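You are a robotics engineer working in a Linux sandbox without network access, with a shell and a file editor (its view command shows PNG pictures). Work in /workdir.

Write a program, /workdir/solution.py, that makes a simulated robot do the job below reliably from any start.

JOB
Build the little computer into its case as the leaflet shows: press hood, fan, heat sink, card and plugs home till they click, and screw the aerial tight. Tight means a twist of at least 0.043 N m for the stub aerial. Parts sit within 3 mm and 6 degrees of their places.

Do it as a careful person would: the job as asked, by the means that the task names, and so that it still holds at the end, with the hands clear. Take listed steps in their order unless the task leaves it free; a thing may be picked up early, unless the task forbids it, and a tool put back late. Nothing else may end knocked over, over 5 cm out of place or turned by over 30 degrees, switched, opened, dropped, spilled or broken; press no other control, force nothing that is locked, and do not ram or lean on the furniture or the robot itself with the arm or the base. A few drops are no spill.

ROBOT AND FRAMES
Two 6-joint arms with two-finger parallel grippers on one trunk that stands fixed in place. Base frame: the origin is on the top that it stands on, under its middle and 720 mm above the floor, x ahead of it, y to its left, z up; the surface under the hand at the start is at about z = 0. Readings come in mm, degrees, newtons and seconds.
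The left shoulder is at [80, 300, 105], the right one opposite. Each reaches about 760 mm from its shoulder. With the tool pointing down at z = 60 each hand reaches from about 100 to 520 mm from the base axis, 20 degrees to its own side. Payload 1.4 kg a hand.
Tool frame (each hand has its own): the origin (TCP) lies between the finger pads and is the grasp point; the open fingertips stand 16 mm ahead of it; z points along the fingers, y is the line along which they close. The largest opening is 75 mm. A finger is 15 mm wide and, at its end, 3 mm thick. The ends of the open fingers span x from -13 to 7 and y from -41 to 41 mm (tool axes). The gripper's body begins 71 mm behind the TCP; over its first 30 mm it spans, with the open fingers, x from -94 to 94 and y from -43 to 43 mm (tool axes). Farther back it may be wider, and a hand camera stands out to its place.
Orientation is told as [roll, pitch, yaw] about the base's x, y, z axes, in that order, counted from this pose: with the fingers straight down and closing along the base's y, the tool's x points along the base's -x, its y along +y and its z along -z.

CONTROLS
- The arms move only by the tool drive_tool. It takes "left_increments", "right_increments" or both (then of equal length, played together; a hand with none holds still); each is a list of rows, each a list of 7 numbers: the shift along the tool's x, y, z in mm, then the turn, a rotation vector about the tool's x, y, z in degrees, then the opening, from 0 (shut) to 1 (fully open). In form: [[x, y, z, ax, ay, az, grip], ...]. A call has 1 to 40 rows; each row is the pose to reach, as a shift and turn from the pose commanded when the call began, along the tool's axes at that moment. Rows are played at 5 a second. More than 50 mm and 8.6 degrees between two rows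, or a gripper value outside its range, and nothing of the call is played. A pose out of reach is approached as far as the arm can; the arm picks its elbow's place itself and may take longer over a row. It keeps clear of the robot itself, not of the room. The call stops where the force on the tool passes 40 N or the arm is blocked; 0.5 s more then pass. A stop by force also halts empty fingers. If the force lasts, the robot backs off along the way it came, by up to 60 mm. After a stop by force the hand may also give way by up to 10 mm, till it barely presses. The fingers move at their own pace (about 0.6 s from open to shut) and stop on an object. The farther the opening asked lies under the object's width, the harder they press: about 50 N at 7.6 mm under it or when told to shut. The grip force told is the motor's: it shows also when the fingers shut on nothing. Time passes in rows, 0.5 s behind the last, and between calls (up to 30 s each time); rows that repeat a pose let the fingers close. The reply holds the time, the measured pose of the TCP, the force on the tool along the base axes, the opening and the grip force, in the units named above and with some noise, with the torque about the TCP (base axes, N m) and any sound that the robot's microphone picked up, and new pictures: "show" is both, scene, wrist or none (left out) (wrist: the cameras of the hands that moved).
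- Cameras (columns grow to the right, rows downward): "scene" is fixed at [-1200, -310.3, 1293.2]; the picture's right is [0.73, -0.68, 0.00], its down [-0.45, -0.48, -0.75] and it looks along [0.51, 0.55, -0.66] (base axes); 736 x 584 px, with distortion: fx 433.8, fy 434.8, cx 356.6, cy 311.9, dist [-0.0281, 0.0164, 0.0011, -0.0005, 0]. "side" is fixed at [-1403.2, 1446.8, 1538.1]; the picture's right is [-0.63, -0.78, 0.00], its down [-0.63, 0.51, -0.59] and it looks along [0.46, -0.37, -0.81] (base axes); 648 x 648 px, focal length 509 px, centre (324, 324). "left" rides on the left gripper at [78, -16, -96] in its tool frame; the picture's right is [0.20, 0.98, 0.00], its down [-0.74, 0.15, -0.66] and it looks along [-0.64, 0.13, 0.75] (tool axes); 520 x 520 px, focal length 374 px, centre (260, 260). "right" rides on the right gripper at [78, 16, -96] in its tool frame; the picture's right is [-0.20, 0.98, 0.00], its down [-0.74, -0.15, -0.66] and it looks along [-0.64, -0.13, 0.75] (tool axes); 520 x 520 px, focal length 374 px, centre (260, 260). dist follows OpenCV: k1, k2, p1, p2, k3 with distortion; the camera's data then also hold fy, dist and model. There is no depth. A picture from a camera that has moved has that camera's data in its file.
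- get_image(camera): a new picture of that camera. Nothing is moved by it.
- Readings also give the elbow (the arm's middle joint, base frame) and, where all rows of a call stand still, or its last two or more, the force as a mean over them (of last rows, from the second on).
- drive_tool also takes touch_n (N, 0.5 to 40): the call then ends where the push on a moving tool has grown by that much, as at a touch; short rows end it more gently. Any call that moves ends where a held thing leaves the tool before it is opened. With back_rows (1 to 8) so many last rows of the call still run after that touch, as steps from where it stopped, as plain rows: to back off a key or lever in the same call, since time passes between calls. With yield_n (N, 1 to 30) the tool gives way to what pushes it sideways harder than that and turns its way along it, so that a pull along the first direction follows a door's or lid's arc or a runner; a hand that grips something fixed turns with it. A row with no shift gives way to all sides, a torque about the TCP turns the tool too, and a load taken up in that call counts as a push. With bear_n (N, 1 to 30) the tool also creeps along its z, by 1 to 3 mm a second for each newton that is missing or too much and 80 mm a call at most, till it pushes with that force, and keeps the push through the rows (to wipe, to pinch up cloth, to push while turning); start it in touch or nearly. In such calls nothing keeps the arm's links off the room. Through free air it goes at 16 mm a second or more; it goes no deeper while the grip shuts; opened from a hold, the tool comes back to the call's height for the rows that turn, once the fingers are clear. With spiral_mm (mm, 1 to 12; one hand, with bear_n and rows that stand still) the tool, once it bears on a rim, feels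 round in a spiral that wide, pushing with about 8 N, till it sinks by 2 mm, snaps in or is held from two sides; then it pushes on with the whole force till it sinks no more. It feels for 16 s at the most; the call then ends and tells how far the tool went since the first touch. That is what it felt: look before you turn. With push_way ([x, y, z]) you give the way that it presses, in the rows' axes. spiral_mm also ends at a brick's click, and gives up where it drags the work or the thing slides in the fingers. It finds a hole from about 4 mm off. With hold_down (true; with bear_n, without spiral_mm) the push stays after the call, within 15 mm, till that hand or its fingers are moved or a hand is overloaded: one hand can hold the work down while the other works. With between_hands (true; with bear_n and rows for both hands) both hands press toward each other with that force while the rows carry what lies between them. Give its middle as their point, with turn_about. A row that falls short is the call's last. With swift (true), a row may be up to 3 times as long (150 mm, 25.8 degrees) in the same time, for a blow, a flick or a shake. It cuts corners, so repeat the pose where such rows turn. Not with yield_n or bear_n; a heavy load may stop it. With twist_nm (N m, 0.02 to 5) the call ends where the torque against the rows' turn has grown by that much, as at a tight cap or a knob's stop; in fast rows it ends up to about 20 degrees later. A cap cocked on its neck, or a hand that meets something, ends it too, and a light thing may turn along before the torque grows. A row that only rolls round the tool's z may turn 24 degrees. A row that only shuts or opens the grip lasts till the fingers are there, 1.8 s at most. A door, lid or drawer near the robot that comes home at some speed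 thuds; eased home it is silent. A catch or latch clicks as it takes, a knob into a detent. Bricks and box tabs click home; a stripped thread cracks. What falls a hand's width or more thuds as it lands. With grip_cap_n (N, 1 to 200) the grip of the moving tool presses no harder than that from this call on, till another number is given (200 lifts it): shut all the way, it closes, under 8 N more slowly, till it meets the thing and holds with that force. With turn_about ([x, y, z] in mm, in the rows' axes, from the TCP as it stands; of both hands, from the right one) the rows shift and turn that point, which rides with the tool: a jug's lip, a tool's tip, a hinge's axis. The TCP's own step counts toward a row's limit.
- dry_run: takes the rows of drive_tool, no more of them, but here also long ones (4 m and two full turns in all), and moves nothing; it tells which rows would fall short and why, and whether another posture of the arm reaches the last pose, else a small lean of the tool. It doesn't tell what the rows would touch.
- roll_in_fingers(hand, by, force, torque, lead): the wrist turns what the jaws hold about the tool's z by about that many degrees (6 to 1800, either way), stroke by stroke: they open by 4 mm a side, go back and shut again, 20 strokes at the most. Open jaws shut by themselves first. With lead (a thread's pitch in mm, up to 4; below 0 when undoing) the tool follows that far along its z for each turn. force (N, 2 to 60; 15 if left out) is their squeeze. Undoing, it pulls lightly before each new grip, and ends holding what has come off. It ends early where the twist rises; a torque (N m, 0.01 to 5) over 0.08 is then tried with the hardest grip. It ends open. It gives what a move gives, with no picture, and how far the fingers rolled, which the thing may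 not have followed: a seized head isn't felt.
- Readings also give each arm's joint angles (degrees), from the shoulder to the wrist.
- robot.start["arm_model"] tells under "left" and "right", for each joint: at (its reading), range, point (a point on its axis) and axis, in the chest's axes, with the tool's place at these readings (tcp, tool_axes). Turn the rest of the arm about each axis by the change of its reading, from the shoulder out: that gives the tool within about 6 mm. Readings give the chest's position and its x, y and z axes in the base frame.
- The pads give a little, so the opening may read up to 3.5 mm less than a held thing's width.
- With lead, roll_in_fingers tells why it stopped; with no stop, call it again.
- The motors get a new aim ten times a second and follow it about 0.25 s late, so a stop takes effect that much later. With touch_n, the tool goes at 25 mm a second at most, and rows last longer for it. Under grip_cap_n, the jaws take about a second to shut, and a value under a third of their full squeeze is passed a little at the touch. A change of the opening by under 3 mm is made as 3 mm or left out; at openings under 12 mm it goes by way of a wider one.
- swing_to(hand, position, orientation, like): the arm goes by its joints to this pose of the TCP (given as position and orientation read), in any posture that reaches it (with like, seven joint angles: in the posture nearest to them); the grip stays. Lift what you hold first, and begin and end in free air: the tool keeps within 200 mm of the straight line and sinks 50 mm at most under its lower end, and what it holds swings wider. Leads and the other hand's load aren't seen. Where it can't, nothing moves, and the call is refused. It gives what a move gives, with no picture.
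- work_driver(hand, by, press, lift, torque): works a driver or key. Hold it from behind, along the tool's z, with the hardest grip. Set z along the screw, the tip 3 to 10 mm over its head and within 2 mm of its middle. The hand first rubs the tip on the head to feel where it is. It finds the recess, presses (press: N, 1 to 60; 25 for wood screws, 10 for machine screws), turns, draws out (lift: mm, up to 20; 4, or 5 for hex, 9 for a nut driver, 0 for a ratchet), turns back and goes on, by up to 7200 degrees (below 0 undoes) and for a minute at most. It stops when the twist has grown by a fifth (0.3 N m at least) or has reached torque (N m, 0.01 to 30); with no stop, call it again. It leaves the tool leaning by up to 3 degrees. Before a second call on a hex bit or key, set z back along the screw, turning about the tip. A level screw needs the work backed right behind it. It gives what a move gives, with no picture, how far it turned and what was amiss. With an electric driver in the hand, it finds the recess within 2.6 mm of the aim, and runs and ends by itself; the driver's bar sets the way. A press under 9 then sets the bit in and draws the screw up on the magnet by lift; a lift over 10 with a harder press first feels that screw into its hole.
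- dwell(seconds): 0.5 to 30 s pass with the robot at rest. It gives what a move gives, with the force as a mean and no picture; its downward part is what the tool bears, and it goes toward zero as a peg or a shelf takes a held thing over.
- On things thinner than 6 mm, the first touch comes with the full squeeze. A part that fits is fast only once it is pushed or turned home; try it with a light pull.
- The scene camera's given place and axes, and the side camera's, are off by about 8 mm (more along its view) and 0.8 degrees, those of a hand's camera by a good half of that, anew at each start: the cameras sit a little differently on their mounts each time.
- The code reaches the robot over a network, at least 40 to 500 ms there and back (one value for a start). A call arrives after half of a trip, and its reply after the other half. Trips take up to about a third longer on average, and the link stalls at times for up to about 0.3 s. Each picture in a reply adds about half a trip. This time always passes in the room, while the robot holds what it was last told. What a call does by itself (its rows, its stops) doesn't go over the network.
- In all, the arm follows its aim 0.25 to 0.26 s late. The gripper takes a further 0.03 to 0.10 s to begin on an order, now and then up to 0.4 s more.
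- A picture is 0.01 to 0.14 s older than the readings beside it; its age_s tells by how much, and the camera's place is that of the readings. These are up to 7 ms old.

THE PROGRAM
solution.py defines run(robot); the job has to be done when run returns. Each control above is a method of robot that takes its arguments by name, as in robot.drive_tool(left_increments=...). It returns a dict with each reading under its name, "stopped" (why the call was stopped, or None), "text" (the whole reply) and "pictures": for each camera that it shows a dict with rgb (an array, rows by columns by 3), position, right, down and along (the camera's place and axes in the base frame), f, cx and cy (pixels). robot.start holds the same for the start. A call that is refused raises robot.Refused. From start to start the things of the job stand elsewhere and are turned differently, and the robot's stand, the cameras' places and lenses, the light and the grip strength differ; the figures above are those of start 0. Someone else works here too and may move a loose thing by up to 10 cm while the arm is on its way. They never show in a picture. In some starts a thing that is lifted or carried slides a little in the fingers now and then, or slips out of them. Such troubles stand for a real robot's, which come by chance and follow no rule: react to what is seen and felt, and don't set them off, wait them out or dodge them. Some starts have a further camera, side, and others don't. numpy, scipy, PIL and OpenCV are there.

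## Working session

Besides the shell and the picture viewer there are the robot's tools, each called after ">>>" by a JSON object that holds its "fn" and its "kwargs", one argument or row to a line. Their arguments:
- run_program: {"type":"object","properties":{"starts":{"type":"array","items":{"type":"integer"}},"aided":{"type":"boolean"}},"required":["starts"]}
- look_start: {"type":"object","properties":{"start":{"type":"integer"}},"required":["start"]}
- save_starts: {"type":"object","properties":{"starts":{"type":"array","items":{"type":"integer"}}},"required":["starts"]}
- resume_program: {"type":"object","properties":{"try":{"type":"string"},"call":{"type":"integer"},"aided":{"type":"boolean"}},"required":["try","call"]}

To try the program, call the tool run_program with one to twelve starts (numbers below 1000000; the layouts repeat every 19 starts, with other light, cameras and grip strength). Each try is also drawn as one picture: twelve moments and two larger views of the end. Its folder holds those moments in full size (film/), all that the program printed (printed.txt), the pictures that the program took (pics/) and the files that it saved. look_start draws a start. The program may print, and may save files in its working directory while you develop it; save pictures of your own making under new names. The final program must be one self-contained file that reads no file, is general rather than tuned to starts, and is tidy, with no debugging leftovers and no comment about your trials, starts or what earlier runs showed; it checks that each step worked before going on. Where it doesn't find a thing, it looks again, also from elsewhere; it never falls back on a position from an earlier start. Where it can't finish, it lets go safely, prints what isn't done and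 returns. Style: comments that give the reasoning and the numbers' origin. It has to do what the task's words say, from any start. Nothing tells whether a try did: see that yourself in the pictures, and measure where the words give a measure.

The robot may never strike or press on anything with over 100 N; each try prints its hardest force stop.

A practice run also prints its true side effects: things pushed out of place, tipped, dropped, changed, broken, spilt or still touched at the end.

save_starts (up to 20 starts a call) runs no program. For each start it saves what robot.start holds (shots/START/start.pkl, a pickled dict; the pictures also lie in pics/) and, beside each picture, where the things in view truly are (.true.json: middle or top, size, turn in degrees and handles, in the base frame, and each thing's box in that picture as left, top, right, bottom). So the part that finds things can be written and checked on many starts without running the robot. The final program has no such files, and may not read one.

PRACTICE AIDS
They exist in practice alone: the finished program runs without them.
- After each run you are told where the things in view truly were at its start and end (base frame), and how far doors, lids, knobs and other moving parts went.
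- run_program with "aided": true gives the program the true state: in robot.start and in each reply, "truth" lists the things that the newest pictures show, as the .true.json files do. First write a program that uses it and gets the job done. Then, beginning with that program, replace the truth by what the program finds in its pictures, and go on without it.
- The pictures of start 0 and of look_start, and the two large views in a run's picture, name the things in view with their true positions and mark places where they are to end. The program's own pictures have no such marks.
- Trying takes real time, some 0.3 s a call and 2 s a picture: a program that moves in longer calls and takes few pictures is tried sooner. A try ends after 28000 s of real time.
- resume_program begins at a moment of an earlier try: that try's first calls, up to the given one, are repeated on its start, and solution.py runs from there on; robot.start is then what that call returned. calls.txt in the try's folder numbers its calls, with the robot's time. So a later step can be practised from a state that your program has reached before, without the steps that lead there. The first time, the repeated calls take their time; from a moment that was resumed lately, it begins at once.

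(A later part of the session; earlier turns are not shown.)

>>> {"fn": "run_program", "kwargs": {
  "starts": [266,267,268,288,270,271,272,275,307,294,273,274],
  "aided": true
}}

```text
start 266: the program ran to its end; ended at 722 s after 527 calls; force stops 0; side effects: none; picture: runs/038_start266/film.png
truly, at the start (base frame, mm): case base middle [347.0, 18.0, 12.0], turned -91.0 degrees; computer board middle [77.0, 140.0, 9.0], turned 129.0 degrees; heat sink middle [415.0, 247.0, 9.0], turned -121.0 degrees; servo card middle [214.0, 29.0, 13.0], turned 20.0 degrees; case hood middle [297.0, 203.0, 22.0], turned 93.0 degrees; cooling fan middle [159.0, -54.0, 8.0], turned -70.0 degrees; stub aerial middle [311.0, -218.0, 58.0], turned -99.0 degrees; trackball receiver middle [272.0, -209.0, 37.0], turned -99.0 degrees; memory stick middle [281.0, -154.0, 41.0], turned -99.0 degrees; wrist rest middle [307.0, 430.0, 12.0], turned 0.0 degrees; plug holder middle [296.0, -185.0, 11.0], turned -99.0 degrees; small dish middle [232.0, 345.0, 11.0], turned -90.0 degrees; trackball ball middle [221.0, -330.0, 25.0], turned 10.0 degrees; small dish middle [221.0, -330.0, 11.0], turned -92.0 degrees; leaflet middle [533.0, -109.0, 118.0], turned -90.0 degrees; key cap middle [347.0, 520.0, 8.0], turned -90.0 degrees
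truly, at the end (base frame, mm): case base middle [346.0, 18.0, 12.0], turned -90.0 degrees; computer board middle [346.0, 17.0, 25.0], turned -90.0 degrees; heat sink middle [338.0, 35.0, 27.0], turned -180.0 degrees; servo card middle [365.0, 31.0, 31.0], turned 89.0 degrees; case hood middle [346.0, 18.0, 32.0], turned -90.0 degrees; cooling fan middle [338.0, 36.0, 56.0], turned -90.0 degrees; stub aerial middle [364.0, -9.0, 71.0], turned -150.0 degrees; trackball receiver middle [346.0, -5.0, 45.0], turned -92.0 degrees; memory stick middle [329.0, -5.0, 49.0], turned -89.0 degrees; trackball ball middle [221.0, -330.0, 25.0], turned 10.0 degrees; small dish middle [232.0, 345.0, 11.0], turned -90.0 degrees; small dish middle [221.0, -330.0, 11.0], turned -92.0 degrees; wrist rest middle [307.0, 430.0, 12.0], turned 0.0 degrees; plug holder middle [296.0, -184.0, 11.0], turned -99.0 degrees; key switch middle [287.0, 535.0, 11.0], turned -90.0 degrees; key cap middle [347.0, 520.0, 8.0], turned -90.0 degrees
plans l-0.8 l-5.7 l0.0 l-0.4 l-5.0 r-4.0 r-17.7 r-8.1 | retry boar boar | wide aeri | Done: all parts are in, and the aerial is tight.

start 267: the program ran to its end; ended at 939 s after 673 calls; force stops 0; side effects: none; picture: runs/038_start267/film.png
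truly, at the start (base frame, mm): case base middle [288.0, -62.0, 12.0], turned -103.0 degrees; computer board middle [90.0, 26.0, 9.0], turned -87.0 degrees; heat sink middle [249.0, 114.0, 9.0], turned 117.0 degrees; servo card middle [148.0, -135.0, 13.0], turned 64.0 degrees; case hood middle [355.0, 101.0, 22.0], turned 152.0 degrees; cooling fan middle [166.0, -46.0, 8.0], turned -168.0 degrees; stub aerial middle [243.0, -259.0, 58.0], turned -104.0 degrees; trackball receiver middle [204.0, -248.0, 37.0], turned -104.0 degrees; memory stick middle [218.0, -193.0, 41.0], turned -104.0 degrees; trackball ball middle [354.0, -361.0, 25.0], turned 16.0 degrees; small dish middle [354.0, -361.0, 11.0], turned -86.0 degrees; wrist rest middle [307.0, 380.0, 12.0], turned 0.0 degrees; small dish middle [232.0, 295.0, 11.0], turned -90.0 degrees; key cap middle [347.0, 470.0, 8.0], turned -90.0 degrees; plug holder middle [231.0, -225.0, 11.0], turned -104.0 degrees; key switch middle [287.0, 485.0, 11.0], turned -90.0 degrees
truly, at the end (base frame, mm): case base middle [288.0, -62.0, 12.0], turned -103.0 degrees; computer board middle [288.0, -62.0, 25.0], turned -103.0 degrees; heat sink middle [285.0, -43.0, 27.0], turned 167.0 degrees; servo card middle [310.0, -53.0, 31.0], turned 76.0 degrees; case hood middle [288.0, -62.0, 32.0], turned -103.0 degrees; cooling fan middle [285.0, -42.0, 56.0], turned 167.0 degrees; stub aerial middle [300.0, -91.0, 71.0], turned -73.0 degrees; trackball receiver middle [283.0, -83.0, 45.0], turned 76.0 degrees; memory stick middle [267.0, -80.0, 49.0], turned 76.0 degrees; wrist rest middle [307.0, 380.0, 12.0], turned 0.0 degrees; small dish middle [232.0, 295.0, 11.0], turned -90.0 degrees; trackball ball middle [354.0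, -361.0, 25.0], turned 16.0 degrees; small dish middle [354.0, -361.0, 11.0], turned -86.0 degrees; plug holder middle [230.0, -225.0, 11.0], turned -105.0 degrees; key cap middle [347.0, 470.0, 8.0], turned -90.0 degrees; switch board middle [222.0, 495.0, 7.0], turned -90.0 degrees
plans r-4.0T r0.0 l-5.7 r-5.7 r0.0 l0.0T r0.0 r-5.0 r0.0 r-13.1 r-8.0 | retry | wide boar heat heat card hood hood stic | Trouble with the heat sink: the heat sink is not where it was. Done: all parts are in, and the aerial is tight.

start 268: the program ran to its end; ended at 793 s after 640 calls; force stops 0; side effects: none; picture: runs/038_start268/film.png
truly, at the start (base frame, mm): case base middle [305.0, 17.0, 12.0], turned -1.0 degrees; computer board middle [170.0, 184.0, 9.0], turned -71.0 degrees; heat sink middle [117.0, 58.0, 9.0], turned -34.0 degrees; servo card middle [350.0, -176.0, 13.0], turned 155.0 degrees; case hood middle [450.0, 308.0, 22.0], turned 88.0 degrees; cooling fan middle [216.0, -222.0, 8.0], turned -62.0 degrees; stub aerial middle [255.0, -139.0, 58.0], turned -85.0 degrees; trackball receiver middle [215.0, -141.0, 37.0], turned -85.0 degrees; memory stick middle [210.0, -85.0, 41.0], turned -85.0 degrees; trackball ball middle [347.0, -312.0, 25.0], turned -2.0 degrees; small dish middle [347.0, -312.0, 11.0], turned -104.0 degrees; small dish middle [232.0, 395.0, 11.0], turned -90.0 degrees; wrist rest middle [307.0, 480.0, 12.0], turned 0.0 degrees; plug holder middle [233.0, -111.0, 11.0], turned -85.0 degrees; key cap middle [347.0, 570.0, 8.0], turned -90.0 degrees; leaflet middle [589.0, 7.0, 118.0], turned -96.0 degrees
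truly, at the end (base frame, mm): case base middle [304.0, 18.0, 12.0], turned 0.0 degrees; computer board middle [304.0, 18.0, 25.0], turned 1.0 degrees; heat sink middle [286.0, 10.0, 27.0], turned 1.0 degrees; servo card middle [290.0, 37.0, 31.0], turned -180.0 degrees; case hood middle [304.0, 18.0, 32.0], turned 0.0 degrees; cooling fan middle [286.0, 10.0, 56.0], turned 90.0 degrees; stub aerial middle [330.0, 36.0, 71.0], turned -151.0 degrees; trackball receiver middle [326.0, 18.0, 45.0], turned 1.0 degrees; memory stick middle [327.0, 1.0, 49.0], turned 2.0 degrees; small dish middle [232.0, 395.0, 11.0], turned -90.0 degrees; trackball ball middle [347.0, -312.0, 25.0], turned -2.0 degrees; small dish middle [347.0, -312.0, 11.0], turned -104.0 degrees; wrist rest middle [307.0, 480.0, 12.0], turned 0.0 degrees; key switch middle [287.0, 585.0, 11.0], turned -90.0 degrees; plug holder middle [233.0, -113.0, 11.0], turned -85.0 degrees; key cap middle [347.0, 570.0, 8.0], turned -90.0 degrees
plans l0.0 l-5.7 r0.0 l0.0 l0.0 r-6.5 r-4.0 r-16.0 r-8.1 | retry fan fan fan aeri | wide boar heat hood fan hold aeri aeri rece stic | Trouble with the hood: the hood is not where it was. Done: all parts are in, and the aerial is tight.

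start 288: the program ran to its end; ended at 816 s after 746 calls; force stops 0; side effects: none; picture: runs/038_start288/film.png
truly, at the start (base frame, mm): case base middle [328.0, -59.0, 12.0], turned 72.0 degrees; computer board middle [212.0, 98.0, 9.0], turned 114.0 degrees; heat sink middle [133.0, -240.0, 9.0], turned 24.0 degrees; servo card middle [255.0, -199.0, 13.0], turned -174.0 degrees; case hood middle [377.0, 143.0, 22.0], turned -61.0 degrees; cooling fan middle [182.0, -151.0, 8.0], turned -61.0 degrees; stub aerial middle [321.0, -328.0, 58.0], turned -86.0 degrees; trackball receiver middle [281.0, -329.0, 37.0], turned -86.0 degrees; memory stick middle [277.0, -273.0, 41.0], turned -86.0 degrees; wrist rest middle [307.0, 330.0, 12.0], turned 0.0 degrees; plug holder middle [299.0, -300.0, 11.0], turned -86.0 degrees; key cap middle [347.0, 420.0, 8.0], turned -90.0 degrees; trackball ball middle [331.0, -426.0, 25.0], turned 39.0 degrees; small dish middle [331.0, -426.0, 11.0], turned -63.0 degrees; leaflet middle [552.0, -179.0, 118.0], turned -87.0 degrees; small dish middle [232.0, 245.0, 11.0], turned -90.0 degrees
truly, at the end (base frame, mm): case base middle [328.0, -59.0, 12.0], turned 72.0 degrees; computer board middle [328.0, -60.0, 25.0], turned 72.0 degrees; heat sink middle [330.0, -79.0, 27.0], turned 161.0 degrees; servo card middle [305.0, -67.0, 31.0], turned -109.0 degrees; case hood middle [328.0, -59.0, 32.0], turned 72.0 degrees; cooling fan middle [330.0, -79.0, 56.0], turned -108.0 degrees; stub aerial middle [319.0, -29.0, 71.0], turned -18.0 degrees; memory stick middle [351.0, -45.0, 49.0], turned 71.0 degrees; wrist rest middle [307.0, 330.0, 12.0], turned 0.0 degrees; plug holder middle [298.0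, -299.0, 11.0], turned -86.0 degrees; trackball ball middle [331.0, -426.0, 25.0], turned 39.0 degrees; small dish middle [331.0, -426.0, 11.0], turned -63.0 degrees; switch board middle [222.0, 445.0, 7.0], turned -90.0 degrees; small dish middle [232.0, 245.0, 11.0], turned -90.0 degrees; key cap middle [347.0, 420.0, 8.0], turned -90.0 degrees; key switch middle [287.0, 490.0, 11.0], turned -90.0 degrees
plans r0.0 r-0.9 r-18.4 r0.0 l0.0T r0.0 r-5.0 r-3.1 r-12.8 r-9.0 | retry boar boar boar boar boar | wide card hood base | Trouble with the board: no free way for the right arm. Done: all parts are in, and the aerial is tight.

start 270: the program ran to its end; ended at 945 s after 720 calls; force stops 0; side effects: none; picture: runs/038_start270/film.png
truly, at the start (base frame, mm): case base middle [152.0, -57.0, 12.0], turned 107.0 degrees; computer board middle [205.0, 189.0, 9.0], turned 73.0 degrees; heat sink middle [318.0, 150.0, 9.0], turned -54.0 degrees; servo card middle [314.0, 73.0, 13.0], turned 52.0 degrees; case hood middle [390.0, 264.0, 22.0], turned 69.0 degrees; cooling fan middle [335.0, -31.0, 8.0], turned 18.0 degrees; stub aerial middle [325.0, -169.0, 58.0], turned -96.0 degrees; trackball receiver middle [285.0, -162.0, 37.0], turned -96.0 degrees; memory stick middle [291.0, -107.0, 41.0], turned -96.0 degrees; trackball ball middle [337.0, -336.0, 25.0], turned -6.0 degrees; small dish middle [337.0, -336.0, 11.0], turned -108.0 degrees; wrist rest middle [307.0, 380.0, 12.0], turned 0.0 degrees; small dish middle [232.0, 295.0, 11.0], turned -90.0 degrees; key cap middle [347.0, 470.0, 8.0], turned -90.0 degrees; leaflet middle [548.0, -141.0, 118.0], turned -79.0 degrees; plug holder middle [308.0, -137.0, 11.0], turned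 -96.0 degrees
truly, at the end (base frame, mm): case base middle [152.0, -57.0, 12.0], turned 107.0 degrees; computer board middle [152.0, -57.0, 25.0], turned 107.0 degrees; servo card middle [138.0, -76.0, 31.0], turned -73.0 degrees; case hood middle [152.0, -57.0, 32.0], turned 107.0 degrees; cooling fan middle [165.0, -72.0, 56.0], turned -164.0 degrees; stub aerial middle [127.0, -37.0, 71.0], turned 167.0 degrees; trackball receiver middle [146.0, -36.0, 45.0], turned -72.0 degrees; memory stick middle [162.0, -31.0, 49.0], turned -72.0 degrees; trackball ball middle [337.0, -336.0, 25.0], turned -6.0 degrees; wrist rest middle [307.0, 380.0, 12.0], turned 0.0 degrees; small dish middle [232.0, 295.0, 11.0], turned -90.0 degrees; small dish middle [337.0, -336.0, 11.0], turned -108.0 degrees; key switch middle [287.0, 485.0, 11.0], turned -90.0 degrees; key cap middle [347.0, 470.0, 8.0], turned -90.0 degrees; switch board middle [222.0, 495.0, 7.0], turned -90.0 degrees; key switch middle [287.0, 540.0, 11.0], turned -90.0 degrees
plans l0.0 l-5.7 l-5.7 l-18.3T l-5.7 l-0.3 l-3.8 l-5.0 r0.0 r-10.7 r-4.2 | retry | wide boar heat card hood hood fan base rece | Trouble with the heat sink: the heat sink is not where it was. Trouble with the heat sink: the left arm was stopped: stopped in row 7 (left hand): the held thing left the tool; the commanded pose is now the measur Done: all parts are in, and the aerial is tight.

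start 271: the program ran to its end; ended at 778 s after 572 calls; force stops 0; side effects: none; picture: runs/038_start271/film.png
truly, at the start (base frame, mm): case base middle [301.0, -321.0, 12.0], turned 83.0 degrees; computer board middle [354.0, -171.0, 9.0], turned 49.0 degrees; heat sink middle [132.0, -152.0, 9.0], turned 59.0 degrees; servo card middle [144.0, -402.0, 13.0], turned 165.0 degrees; case hood middle [444.0, -30.0, 22.0], turned 84.0 degrees; cooling fan middle [203.0, -253.0, 8.0], turned 54.0 degrees; stub aerial middle [207.0, -561.0, 58.0], turned -76.0 degrees; trackball receiver middle [168.0, -568.0, 37.0], turned -76.0 degrees; memory stick middle [154.0, -514.0, 41.0], turned -76.0 degrees; resin ball middle [427.0, 235.0, 33.0], turned -90.0 degrees; ball rest middle [427.0, 235.0, 6.0], turned -90.0 degrees; key cap middle [347.0, 235.0, 8.0], turned -90.0 degrees; trackball base middle [311.0, 380.0, 36.0], turned -90.0 degrees; key switch middle [287.0, 240.0, 11.0], turned -90.0 degrees; leaflet middle [549.0, -361.0, 118.0], turned -88.0 degrees; key cap middle [347.0, 170.0, 8.0], turned -90.0 degrees
truly, at the end (base frame, mm): case base middle [301.0, -321.0, 12.0], turned 83.0 degrees; computer board middle [301.0, -320.0, 25.0], turned 83.0 degrees; heat sink middle [306.0, -339.0, 27.0], turned 83.0 degrees; servo card middle [280.0, -332.0, 31.0], turned -97.0 degrees; case hood middle [301.0, -321.0, 32.0], turned 83.0 degrees; cooling fan middle [307.0, -340.0, 56.0], turned 83.0 degrees; stub aerial middle [286.0, -292.0, 71.0], turned 83.0 degrees; trackball receiver middle [303.0, -299.0, 45.0], turned -98.0 degrees; memory stick middle [320.0, -301.0, 49.0], turned -97.0 degrees; trackball base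 middle [311.0, 380.0, 36.0], turned -90.0 degrees; key switch middle [287.0, 240.0, 11.0], turned -90.0 degrees; key cap middle [347.0, 235.0, 8.0], turned -90.0 degrees; wheel sensor middle [285.0, 525.0, 27.0], turned -90.0 degrees; wheel sensor middle [229.0, 525.0, 27.0], turned -90.0 degrees; switch board middle [222.0, 195.0, 7.0], turned -90.0 degrees; key switch middle [287.0, 185.0, 11.0], turned -90.0 degrees
plans r-0.9 r-5.7 r-5.8 r-4.8 r-6.0 r0.0 r-14.2 r-2.9 | retry fan fan | wide boar hood fan rece | Done: all parts are in, and the aerial is tight.

start 272: the program ran to its end; ended at 1155 s after 911 calls; force stops 0; side effects: none; picture: runs/038_start272/film.png
truly, at the start (base frame, mm): case base middle [288.0, 92.0, 12.0], turned 6.0 degrees; computer board middle [195.0, 214.0, 9.0], turned 19.0 degrees; heat sink middle [150.0, 33.0, 9.0], turned 28.0 degrees; servo card middle [319.0, -56.0, 13.0], turned -3.0 degrees; case hood middle [366.0, 329.0, 22.0], turned -88.0 degrees; cooling fan middle [102.0, -128.0, 8.0], turned 94.0 degrees; stub aerial middle [275.0, -198.0, 58.0], turned -102.0 degrees; trackball receiver middle [236.0, -188.0, 37.0], turned -102.0 degrees; memory stick middle [248.0, -133.0, 41.0], turned -102.0 degrees; trackball ball middle [392.0, -305.0, 25.0], turned 26.0 degrees; small dish middle [392.0, -305.0, 11.0], turned -76.0 degrees; wrist rest middle [307.0, 430.0, 12.0], turned 0.0 degrees; small dish middle [232.0, 345.0, 11.0], turned -90.0 degrees; plug holder middle [261.0, -165.0, 11.0], turned -102.0 degrees; key cap middle [347.0, 520.0, 8.0], turned -90.0 degrees; leaflet middle [548.0, 52.0, 118.0], turned -90.0 degrees
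truly, at the end (base frame, mm): case base middle [288.0, 92.0, 12.0], turned 6.0 degrees; computer board middle [288.0, 92.0, 25.0], turned 6.0 degrees; heat sink middle [271.0, 82.0, 27.0], turned -173.0 degrees; servo card middle [272.0, 109.0, 31.0], turned 6.0 degrees; case hood middle [288.0, 92.0, 32.0], turned 6.0 degrees; cooling fan middle [271.0, 82.0, 56.0], turned 96.0 degrees; stub aerial middle [312.0, 112.0, 71.0], turned 33.0 degrees; trackball receiver middle [309.0, 94.0, 45.0], turned 7.0 degrees; memory stick middle [311.0, 77.0, 49.0], turned 7.0 degrees; small dish middle [232.0, 345.0, 11.0], turned -90.0 degrees; wrist rest middle [307.0, 430.0, 12.0], turned 0.0 degrees; trackball ball middle [392.0, -305.0, 25.0], turned 26.0 degrees; small dish middle [392.0, -305.0, 11.0], turned -76.0 degrees; key switch middle [287.0, 535.0, 11.0], turned -90.0 degrees; plug holder middle [261.0, -164.0, 11.0], turned -102.0 degrees; key cap middle [347.0, 520.0, 8.0], turned -90.0 degrees
plans l0.0 l0.0 l-5.7 l0.0 l0.0 l-9.0 r-8.0 l0.0 r-14.6 r-8.1 | retry aeri aeri aeri aeri aeri aeri aeri aeri aeri aeri | wide boar heat hood fan aeri rece | Trouble with the board: the board is not where it was. Trouble with the aerial: the aerial has not stayed in its place. Done: all parts are in, and the aerial is tight.

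start 275: the program ran to its end; ended at 742 s after 634 calls; force stops 0; side effects: none; picture: runs/038_start275/film.png
truly, at the start (base frame, mm): case base middle [180.0, 9.0, 12.0], turned -42.0 degrees; computer board middle [172.0, 179.0, 9.0], turned 79.0 degrees; heat sink middle [52.0, 65.0, 9.0], turned 24.0 degrees; case hood middle [296.0, 217.0, 22.0], turned -4.0 degrees; stub aerial middle [247.0, -190.0, 58.0], turned -82.0 degrees; trackball receiver middle [207.0, -193.0, 37.0], turned -82.0 degrees; memory stick middle [199.0, -138.0, 41.0], turned -82.0 degrees; leaflet middle [481.0, -100.0, 118.0], turned -90.0 degrees; wrist rest middle [257.0, 430.0, 12.0], turned 0.0 degrees; trackball ball middle [194.0, -348.0, 25.0], turned 26.0 degrees; small dish middle [194.0, -348.0, 11.0], turned -76.0 degrees; small dish middle [182.0, 345.0, 11.0], turned -90.0 degrees; plug holder middle [223.0, -163.0, 11.0], turned -82.0 degrees; key cap middle [297.0, 520.0, 8.0], turned -90.0 degrees; resin ball middle [377.0, 585.0, 33.0], turned -90.0 degrees; key switch middle [237.0, 535.0, 11.0], turned -90.0 degrees
truly, at the end (base frame, mm): case base middle [180.0, 9.0, 12.0], turned -42.0 degrees; computer board middle [180.0, 9.0, 25.0], turned -42.0 degrees; case hood middle [180.0, 9.0, 32.0], turned -42.0 degrees; cooling fan middle [161.0, 15.0, 56.0], turned -42.0 degrees; stub aerial middle [211.0, 5.0, 71.0], turned -41.0 degrees; trackball receiver middle [196.0, -6.0, 45.0], turned -41.0 degrees; memory stick middle [185.0, -18.0, 49.0], turned -41.0 degrees; trackball ball middle [194.0, -348.0, 25.0], turned 26.0 degrees; small dish middle [194.0, -348.0, 11.0], turned -76.0 degrees; wrist rest middle [257.0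, 430.0, 12.0], turned 0.0 degrees; small dish middle [182.0, 345.0, 11.0], turned -90.0 degrees; key cap middle [297.0, 520.0, 8.0], turned -90.0 degrees; plug holder middle [222.0, -163.0, 11.0], turned -82.0 degrees; key switch middle [237.0, 535.0, 11.0], turned -90.0 degrees; switch board middle [172.0, 545.0, 7.0], turned -90.0 degrees; key cap middle [297.0, 585.0, 8.0], turned -90.0 degrees
plans l-0.9 l-3.3 r-9.8 r-1.4 l0.0 l-10.6T l-5.0 r0.0 r-21.1 l-5.0 | retry boar boar boar | wide boar base heat card hood base aeri base | Trouble with the board: the board has turned in the fingers. Done: all parts are in, and the aerial is tight.

start 307: the program ran to its end; ended at 667 s after 633 calls; force stops 0; side effects: none; picture: runs/038_start307/film.png
truly, at the start (base frame, mm): case base middle [328.0, -59.0, 12.0], turned 72.0 degrees; computer board middle [212.0, 98.0, 9.0], turned 114.0 degrees; heat sink middle [133.0, -240.0, 9.0], turned 24.0 degrees; servo card middle [255.0, -199.0, 13.0], turned -174.0 degrees; case hood middle [377.0, 143.0, 22.0], turned -61.0 degrees; cooling fan middle [182.0, -151.0, 8.0], turned -61.0 degrees; stub aerial middle [321.0, -328.0, 58.0], turned -86.0 degrees; trackball receiver middle [281.0, -329.0, 37.0], turned -86.0 degrees; memory stick middle [277.0, -273.0, 41.0], turned -86.0 degrees; wrist rest middle [307.0, 330.0, 12.0], turned 0.0 degrees; plug holder middle [299.0, -300.0, 11.0], turned -86.0 degrees; key cap middle [347.0, 420.0, 8.0], turned -90.0 degrees; trackball ball middle [331.0, -426.0, 25.0], turned 39.0 degrees; small dish middle [331.0, -426.0, 11.0], turned -63.0 degrees; leaflet middle [552.0, -179.0, 118.0], turned -87.0 degrees; small dish middle [232.0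, 245.0, 11.0], turned -90.0 degrees
truly, at the end (base frame, mm): case base middle [328.0, -59.0, 12.0], turned 72.0 degrees; computer board middle [327.0, -60.0, 25.0], turned 72.0 degrees; heat sink middle [329.0, -79.0, 27.0], turned 162.0 degrees; servo card middle [305.0, -67.0, 31.0], turned -108.0 degrees; case hood middle [328.0, -59.0, 32.0], turned 72.0 degrees; cooling fan middle [330.0, -79.0, 56.0], turned -108.0 degrees; stub aerial middle [318.0, -29.0, 71.0], turned -168.0 degrees; trackball receiver middle [334.0, -39.0, 45.0], turned -109.0 degrees; memory stick middle [350.0, -44.0, 49.0], turned -108.0 degrees; wrist rest middle [307.0, 330.0, 12.0], turned 0.0 degrees; plug holder middle [298.0, -300.0, 11.0], turned -86.0 degrees; trackball ball middle [331.0, -426.0, 25.0], turned 39.0 degrees; switch board middle [222.0, 445.0, 7.0], turned -90.0 degrees; small dish middle [331.0, -426.0, 11.0], turned -63.0 degrees; key cap middle [347.0, 420.0, 8.0], turned -90.0 degrees; small dish middle [232.0, 245.0, 11.0], turned -90.0 degrees
plans r0.0 r-21.4 r0.0 l0.0T r0.0 r-5.0 r-3.0 r-9.5 r-7.7 | retry | wide boar card hood base | Done: all parts are in, and the aerial is tight.

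start 294: the program ran to its end; ended at 642 s after 611 calls; force stops 0; side effects: none; picture: runs/038_start294/film.png
truly, at the start (base frame, mm): case base middle [180.0, 9.0, 12.0], turned -42.0 degrees; computer board middle [172.0, 179.0, 9.0], turned 79.0 degrees; heat sink middle [52.0, 65.0, 9.0], turned 24.0 degrees; servo card middle [252.0, -247.0, 13.0], turned -63.0 degrees; case hood middle [296.0, 217.0, 22.0], turned -4.0 degrees; cooling fan middle [20.0, -105.0, 8.0], turned 93.0 degrees; stub aerial middle [247.0, -190.0, 58.0], turned -82.0 degrees; trackball receiver middle [207.0, -193.0, 37.0], turned -82.0 degrees; memory stick middle [199.0, -138.0, 41.0], turned -82.0 degrees; leaflet middle [481.0, -100.0, 118.0], turned -90.0 degrees; wrist rest middle [257.0, 430.0, 12.0], turned 0.0 degrees; trackball ball middle [194.0, -348.0, 25.0], turned 26.0 degrees; small dish middle [194.0, -348.0, 11.0], turned -76.0 degrees; plug holder middle [223.0, -163.0, 11.0], turned -82.0 degrees; small dish middle [182.0, 345.0, 11.0], turned -90.0 degrees; key cap middle [297.0, 520.0, 8.0], turned -90.0 degrees
truly, at the end (base frame, mm): case base middle [180.0, 9.0, 12.0], turned -42.0 degrees; computer board middle [181.0, 10.0, 25.0], turned -42.0 degrees; heat sink middle [162.0, 16.0, 27.0], turned 48.0 degrees; servo card middle [183.0, 33.0, 31.0], turned 138.0 degrees; case hood middle [180.0, 9.0, 32.0], turned -42.0 degrees; cooling fan middle [162.0, 15.0, 56.0], turned 49.0 degrees; stub aerial middle [212.0, 6.0, 71.0], turned -42.0 degrees; trackball receiver middle [197.0, -5.0, 45.0], turned -42.0 degrees; memory stick middle [185.0, -18.0, 49.0], turned -42.0 degrees; trackball ball middle [194.0,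 -348.0, 25.0], turned 26.0 degrees; small dish middle [194.0, -348.0, 11.0], turned -76.0 degrees; wrist rest middle [257.0, 430.0, 12.0], turned 0.0 degrees; small dish middle [182.0, 345.0, 11.0], turned -90.0 degrees; key cap middle [297.0, 520.0, 8.0], turned -90.0 degrees; key switch middle [237.0, 535.0, 11.0], turned -90.0 degrees; plug holder middle [222.0, -163.0, 11.0], turned -83.0 degrees
plans l-0.9 r-13.6 r-1.0 l0.0 l-10.6T r-5.0 r0.0 r-20.4 l-5.7 | retry | wide aeri | Done: all parts are in, and the aerial is tight.

start 273: the program ran to its end; ended at 952 s after 783 calls; force stops 0; side effects: none; picture: runs/038_start273/film.png
truly, at the start (base frame, mm): case base middle [276.0, 92.0, 12.0], turned -173.0 degrees; computer board middle [81.0, 111.0, 9.0], turned -52.0 degrees; heat sink middle [408.0, 99.0, 9.0], turned 108.0 degrees; servo card middle [169.0, -56.0, 13.0], turned -117.0 degrees; case hood middle [337.0, 233.0, 22.0], turned 11.0 degrees; cooling fan middle [403.0, -216.0, 8.0], turned -134.0 degrees; stub aerial middle [357.0, -109.0, 58.0], turned -109.0 degrees; trackball receiver middle [320.0, -94.0, 37.0], turned -109.0 degrees; memory stick middle [338.0, -41.0, 41.0], turned -109.0 degrees; trackball ball middle [245.0, -212.0, 25.0], turned 8.0 degrees; small dish middle [245.0, -212.0, 11.0], turned -94.0 degrees; small dish middle [232.0, 395.0, 11.0], turned -90.0 degrees; wrist rest middle [307.0, 480.0, 12.0], turned 0.0 degrees; plug holder middle [348.0, -74.0, 11.0], turned -109.0 degrees; key cap middle [347.0, 570.0, 8.0], turned -90.0 degrees; leaflet middle [578.0, 38.0, 118.0], turned -87.0 degrees
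truly, at the end (base frame, mm): case base middle [276.0, 92.0, 12.0], turned -173.0 degrees; computer board middle [276.0, 92.0, 25.0], turned -173.0 degrees; heat sink middle [293.0, 102.0, 27.0], turned -172.0 degrees; servo card middle [292.0, 75.0, 31.0], turned 7.0 degrees; case hood middle [276.0, 92.0, 32.0], turned -172.0 degrees; cooling fan middle [293.0, 102.0, 56.0], turned 98.0 degrees; stub aerial middle [252.0, 71.0, 71.0], turned -113.0 degrees; trackball receiver middle [254.0, 89.0, 45.0], turned 7.0 degrees; memory stick middle [252.0, 106.0, 49.0], turned -173.0 degrees; small dish middle [232.0, 395.0, 11.0], turned -90.0 degrees; trackball ball middle [245.0, -212.0, 25.0], turned 8.0 degrees; wrist rest middle [307.0, 480.0, 12.0], turned 0.0 degrees; small dish middle [245.0, -212.0, 11.0], turned -94.0 degrees; key cap middle [347.0, 570.0, 8.0], turned -90.0 degrees; switch board middle [222.0, 595.0, 7.0], turned -90.0 degrees; plug holder middle [349.0, -73.0, 11.0], turned -109.0 degrees
plans r-4.5 l-5.7 l0.0 l0.0T l0.0 r-5.6T r-5.4T l-5.8 r-4.0 r-18.5 l-10.0 | retry | wide boar hood fan fan aeri | Trouble with the fan: the fan is not where it was. Done: all parts are in, and the aerial is tight.

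start 274: the program ran to its end; ended at 775 s after 737 calls; force stops 0; side effects: none; picture: runs/038_start274/film.png
truly, at the start (base frame, mm): case base middle [187.0, 14.0, 12.0], turned 170.0 degrees; computer board middle [244.0, 172.0, 9.0], turned -34.0 degrees; heat sink middle [367.0, 91.0, 9.0], turned 94.0 degrees; case hood middle [299.0, 313.0, 22.0], turned 98.0 degrees; cooling fan middle [109.0, -188.0, 8.0], turned 17.0 degrees; stub aerial middle [243.0, -160.0, 58.0], turned -62.0 degrees; memory stick middle [181.0, -127.0, 41.0], turned -62.0 degrees; leaflet middle [523.0, 136.0, 118.0], turned -92.0 degrees; trackball ball middle [178.0, -291.0, 25.0], turned -11.0 degrees; small dish middle [178.0, -291.0, 11.0], turned -113.0 degrees; wrist rest middle [257.0, 480.0, 12.0], turned 0.0 degrees; small dish middle [182.0, 395.0, 11.0], turned -90.0 degrees; plug holder middle [212.0, -143.0, 11.0], turned -62.0 degrees; key cap middle [297.0, 570.0, 8.0], turned -90.0 degrees; key switch middle [237.0, 585.0, 11.0], turned -90.0 degrees; resin ball middle [377.0, 635.0, 33.0], turned -90.0 degrees
truly, at the end (base frame, mm): case base middle [187.0, 13.0, 12.0], turned 170.0 degrees; computer board middle [187.0, 14.0, 25.0], turned 170.0 degrees; heat sink middle [206.0, 18.0, 27.0], turned 171.0 degrees; case hood middle [187.0, 13.0, 32.0], turned 170.0 degrees; cooling fan middle [206.0, 18.0, 56.0], turned 80.0 degrees; stub aerial middle [158.0, 0.0, 71.0], turned 140.0 degrees; trackball receiver middle [166.0, 18.0, 45.0], turned -10.0 degrees; memory stick middle [169.0, 34.0, 49.0], turned -11.0 degrees; trackball ball middle [178.0, -291.0, 25.0], turned -11.0 degrees; small dish middle [182.0, 395.0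, 11.0], turned -90.0 degrees; small dish middle [178.0, -291.0, 11.0], turned -113.0 degrees; wrist rest middle [257.0, 480.0, 12.0], turned 0.0 degrees; plug holder middle [212.0, -143.0, 11.0], turned -62.0 degrees; key cap middle [297.0, 570.0, 8.0], turned -90.0 degrees; key switch middle [237.0, 585.0, 11.0], turned -90.0 degrees; switch board middle [172.0, 595.0, 7.0], turned -90.0 degrees
plans l-0.0 l-5.7 l0.0 l0.0 r-10.6T r-10.0 r-2.7 r-9.4 l-8.1 | retry card card fan | wide heat card hood fan stic | Trouble with the fan: the right arm would fall short. Done: all parts are in, and the aerial is tight.
```

```bash
cd /workdir; cp -r src dev/src_038 2>/dev/null; ls; ls dev | head -80; wc -l src/*
```

```text
dev
pics
runs
shots
solution.py
src
start0
__pycache__
_e.py
_t.py
_t2.py
arm0.py
ba.py
ba_case base.pkl
ba_case hood.pkl
ba_computer board.pkl
ba_cooling fan.pkl
ba_heat sink.pkl
ba_plug holder.pkl
ba_servo card.pkl
bias.py
build.py
crops.py
drop_names.txt
drops.pkl
drops.py
ed.py
feas.py
fing.pkl
fing.py
fits.py
hooks.py
kerr.py
kerr2.py
kin.py
lag.py
lay.txt
lg.sh
m1.py
main.py
old_p6.txt
ovs.py
pm.py
probe.py
probe2.py
probe3.py
probe4.py
probe5.py
rec.py
rp.py
rplug.py
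seek1.py
seek2.py
shape.py
sheet.py
src_027
src_030
src_038
stiff.py
surveys
sv.py
viz.py
   113 src/p0_head.py
   246 src/p1_shapes.py
   200 src/p2_vision.py
   323 src/p3_arm.py
   335 src/p4_cell.py
   185 src/p5_find.py
   189 src/p5z_seek.py
   249 src/p6_plan.py
   444 src/p7_job.py
  2284 total
Run 016: built-in spiral (3 mm, 8 N) does not move the part at all (friction). Misses land flat: fan 5.0, card 5.1, aerial ~6.2, plugs ~10. Radial drift in straight descents = J3/J4 out of step + slip after contact -> final descent by shoulder (J2) alone.
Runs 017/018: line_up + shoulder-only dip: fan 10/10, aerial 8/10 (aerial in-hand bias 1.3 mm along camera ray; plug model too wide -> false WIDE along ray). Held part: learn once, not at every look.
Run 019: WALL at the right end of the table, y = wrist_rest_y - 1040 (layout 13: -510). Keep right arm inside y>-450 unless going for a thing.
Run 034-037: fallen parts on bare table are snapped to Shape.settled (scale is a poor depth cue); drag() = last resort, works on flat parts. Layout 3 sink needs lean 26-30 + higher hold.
```

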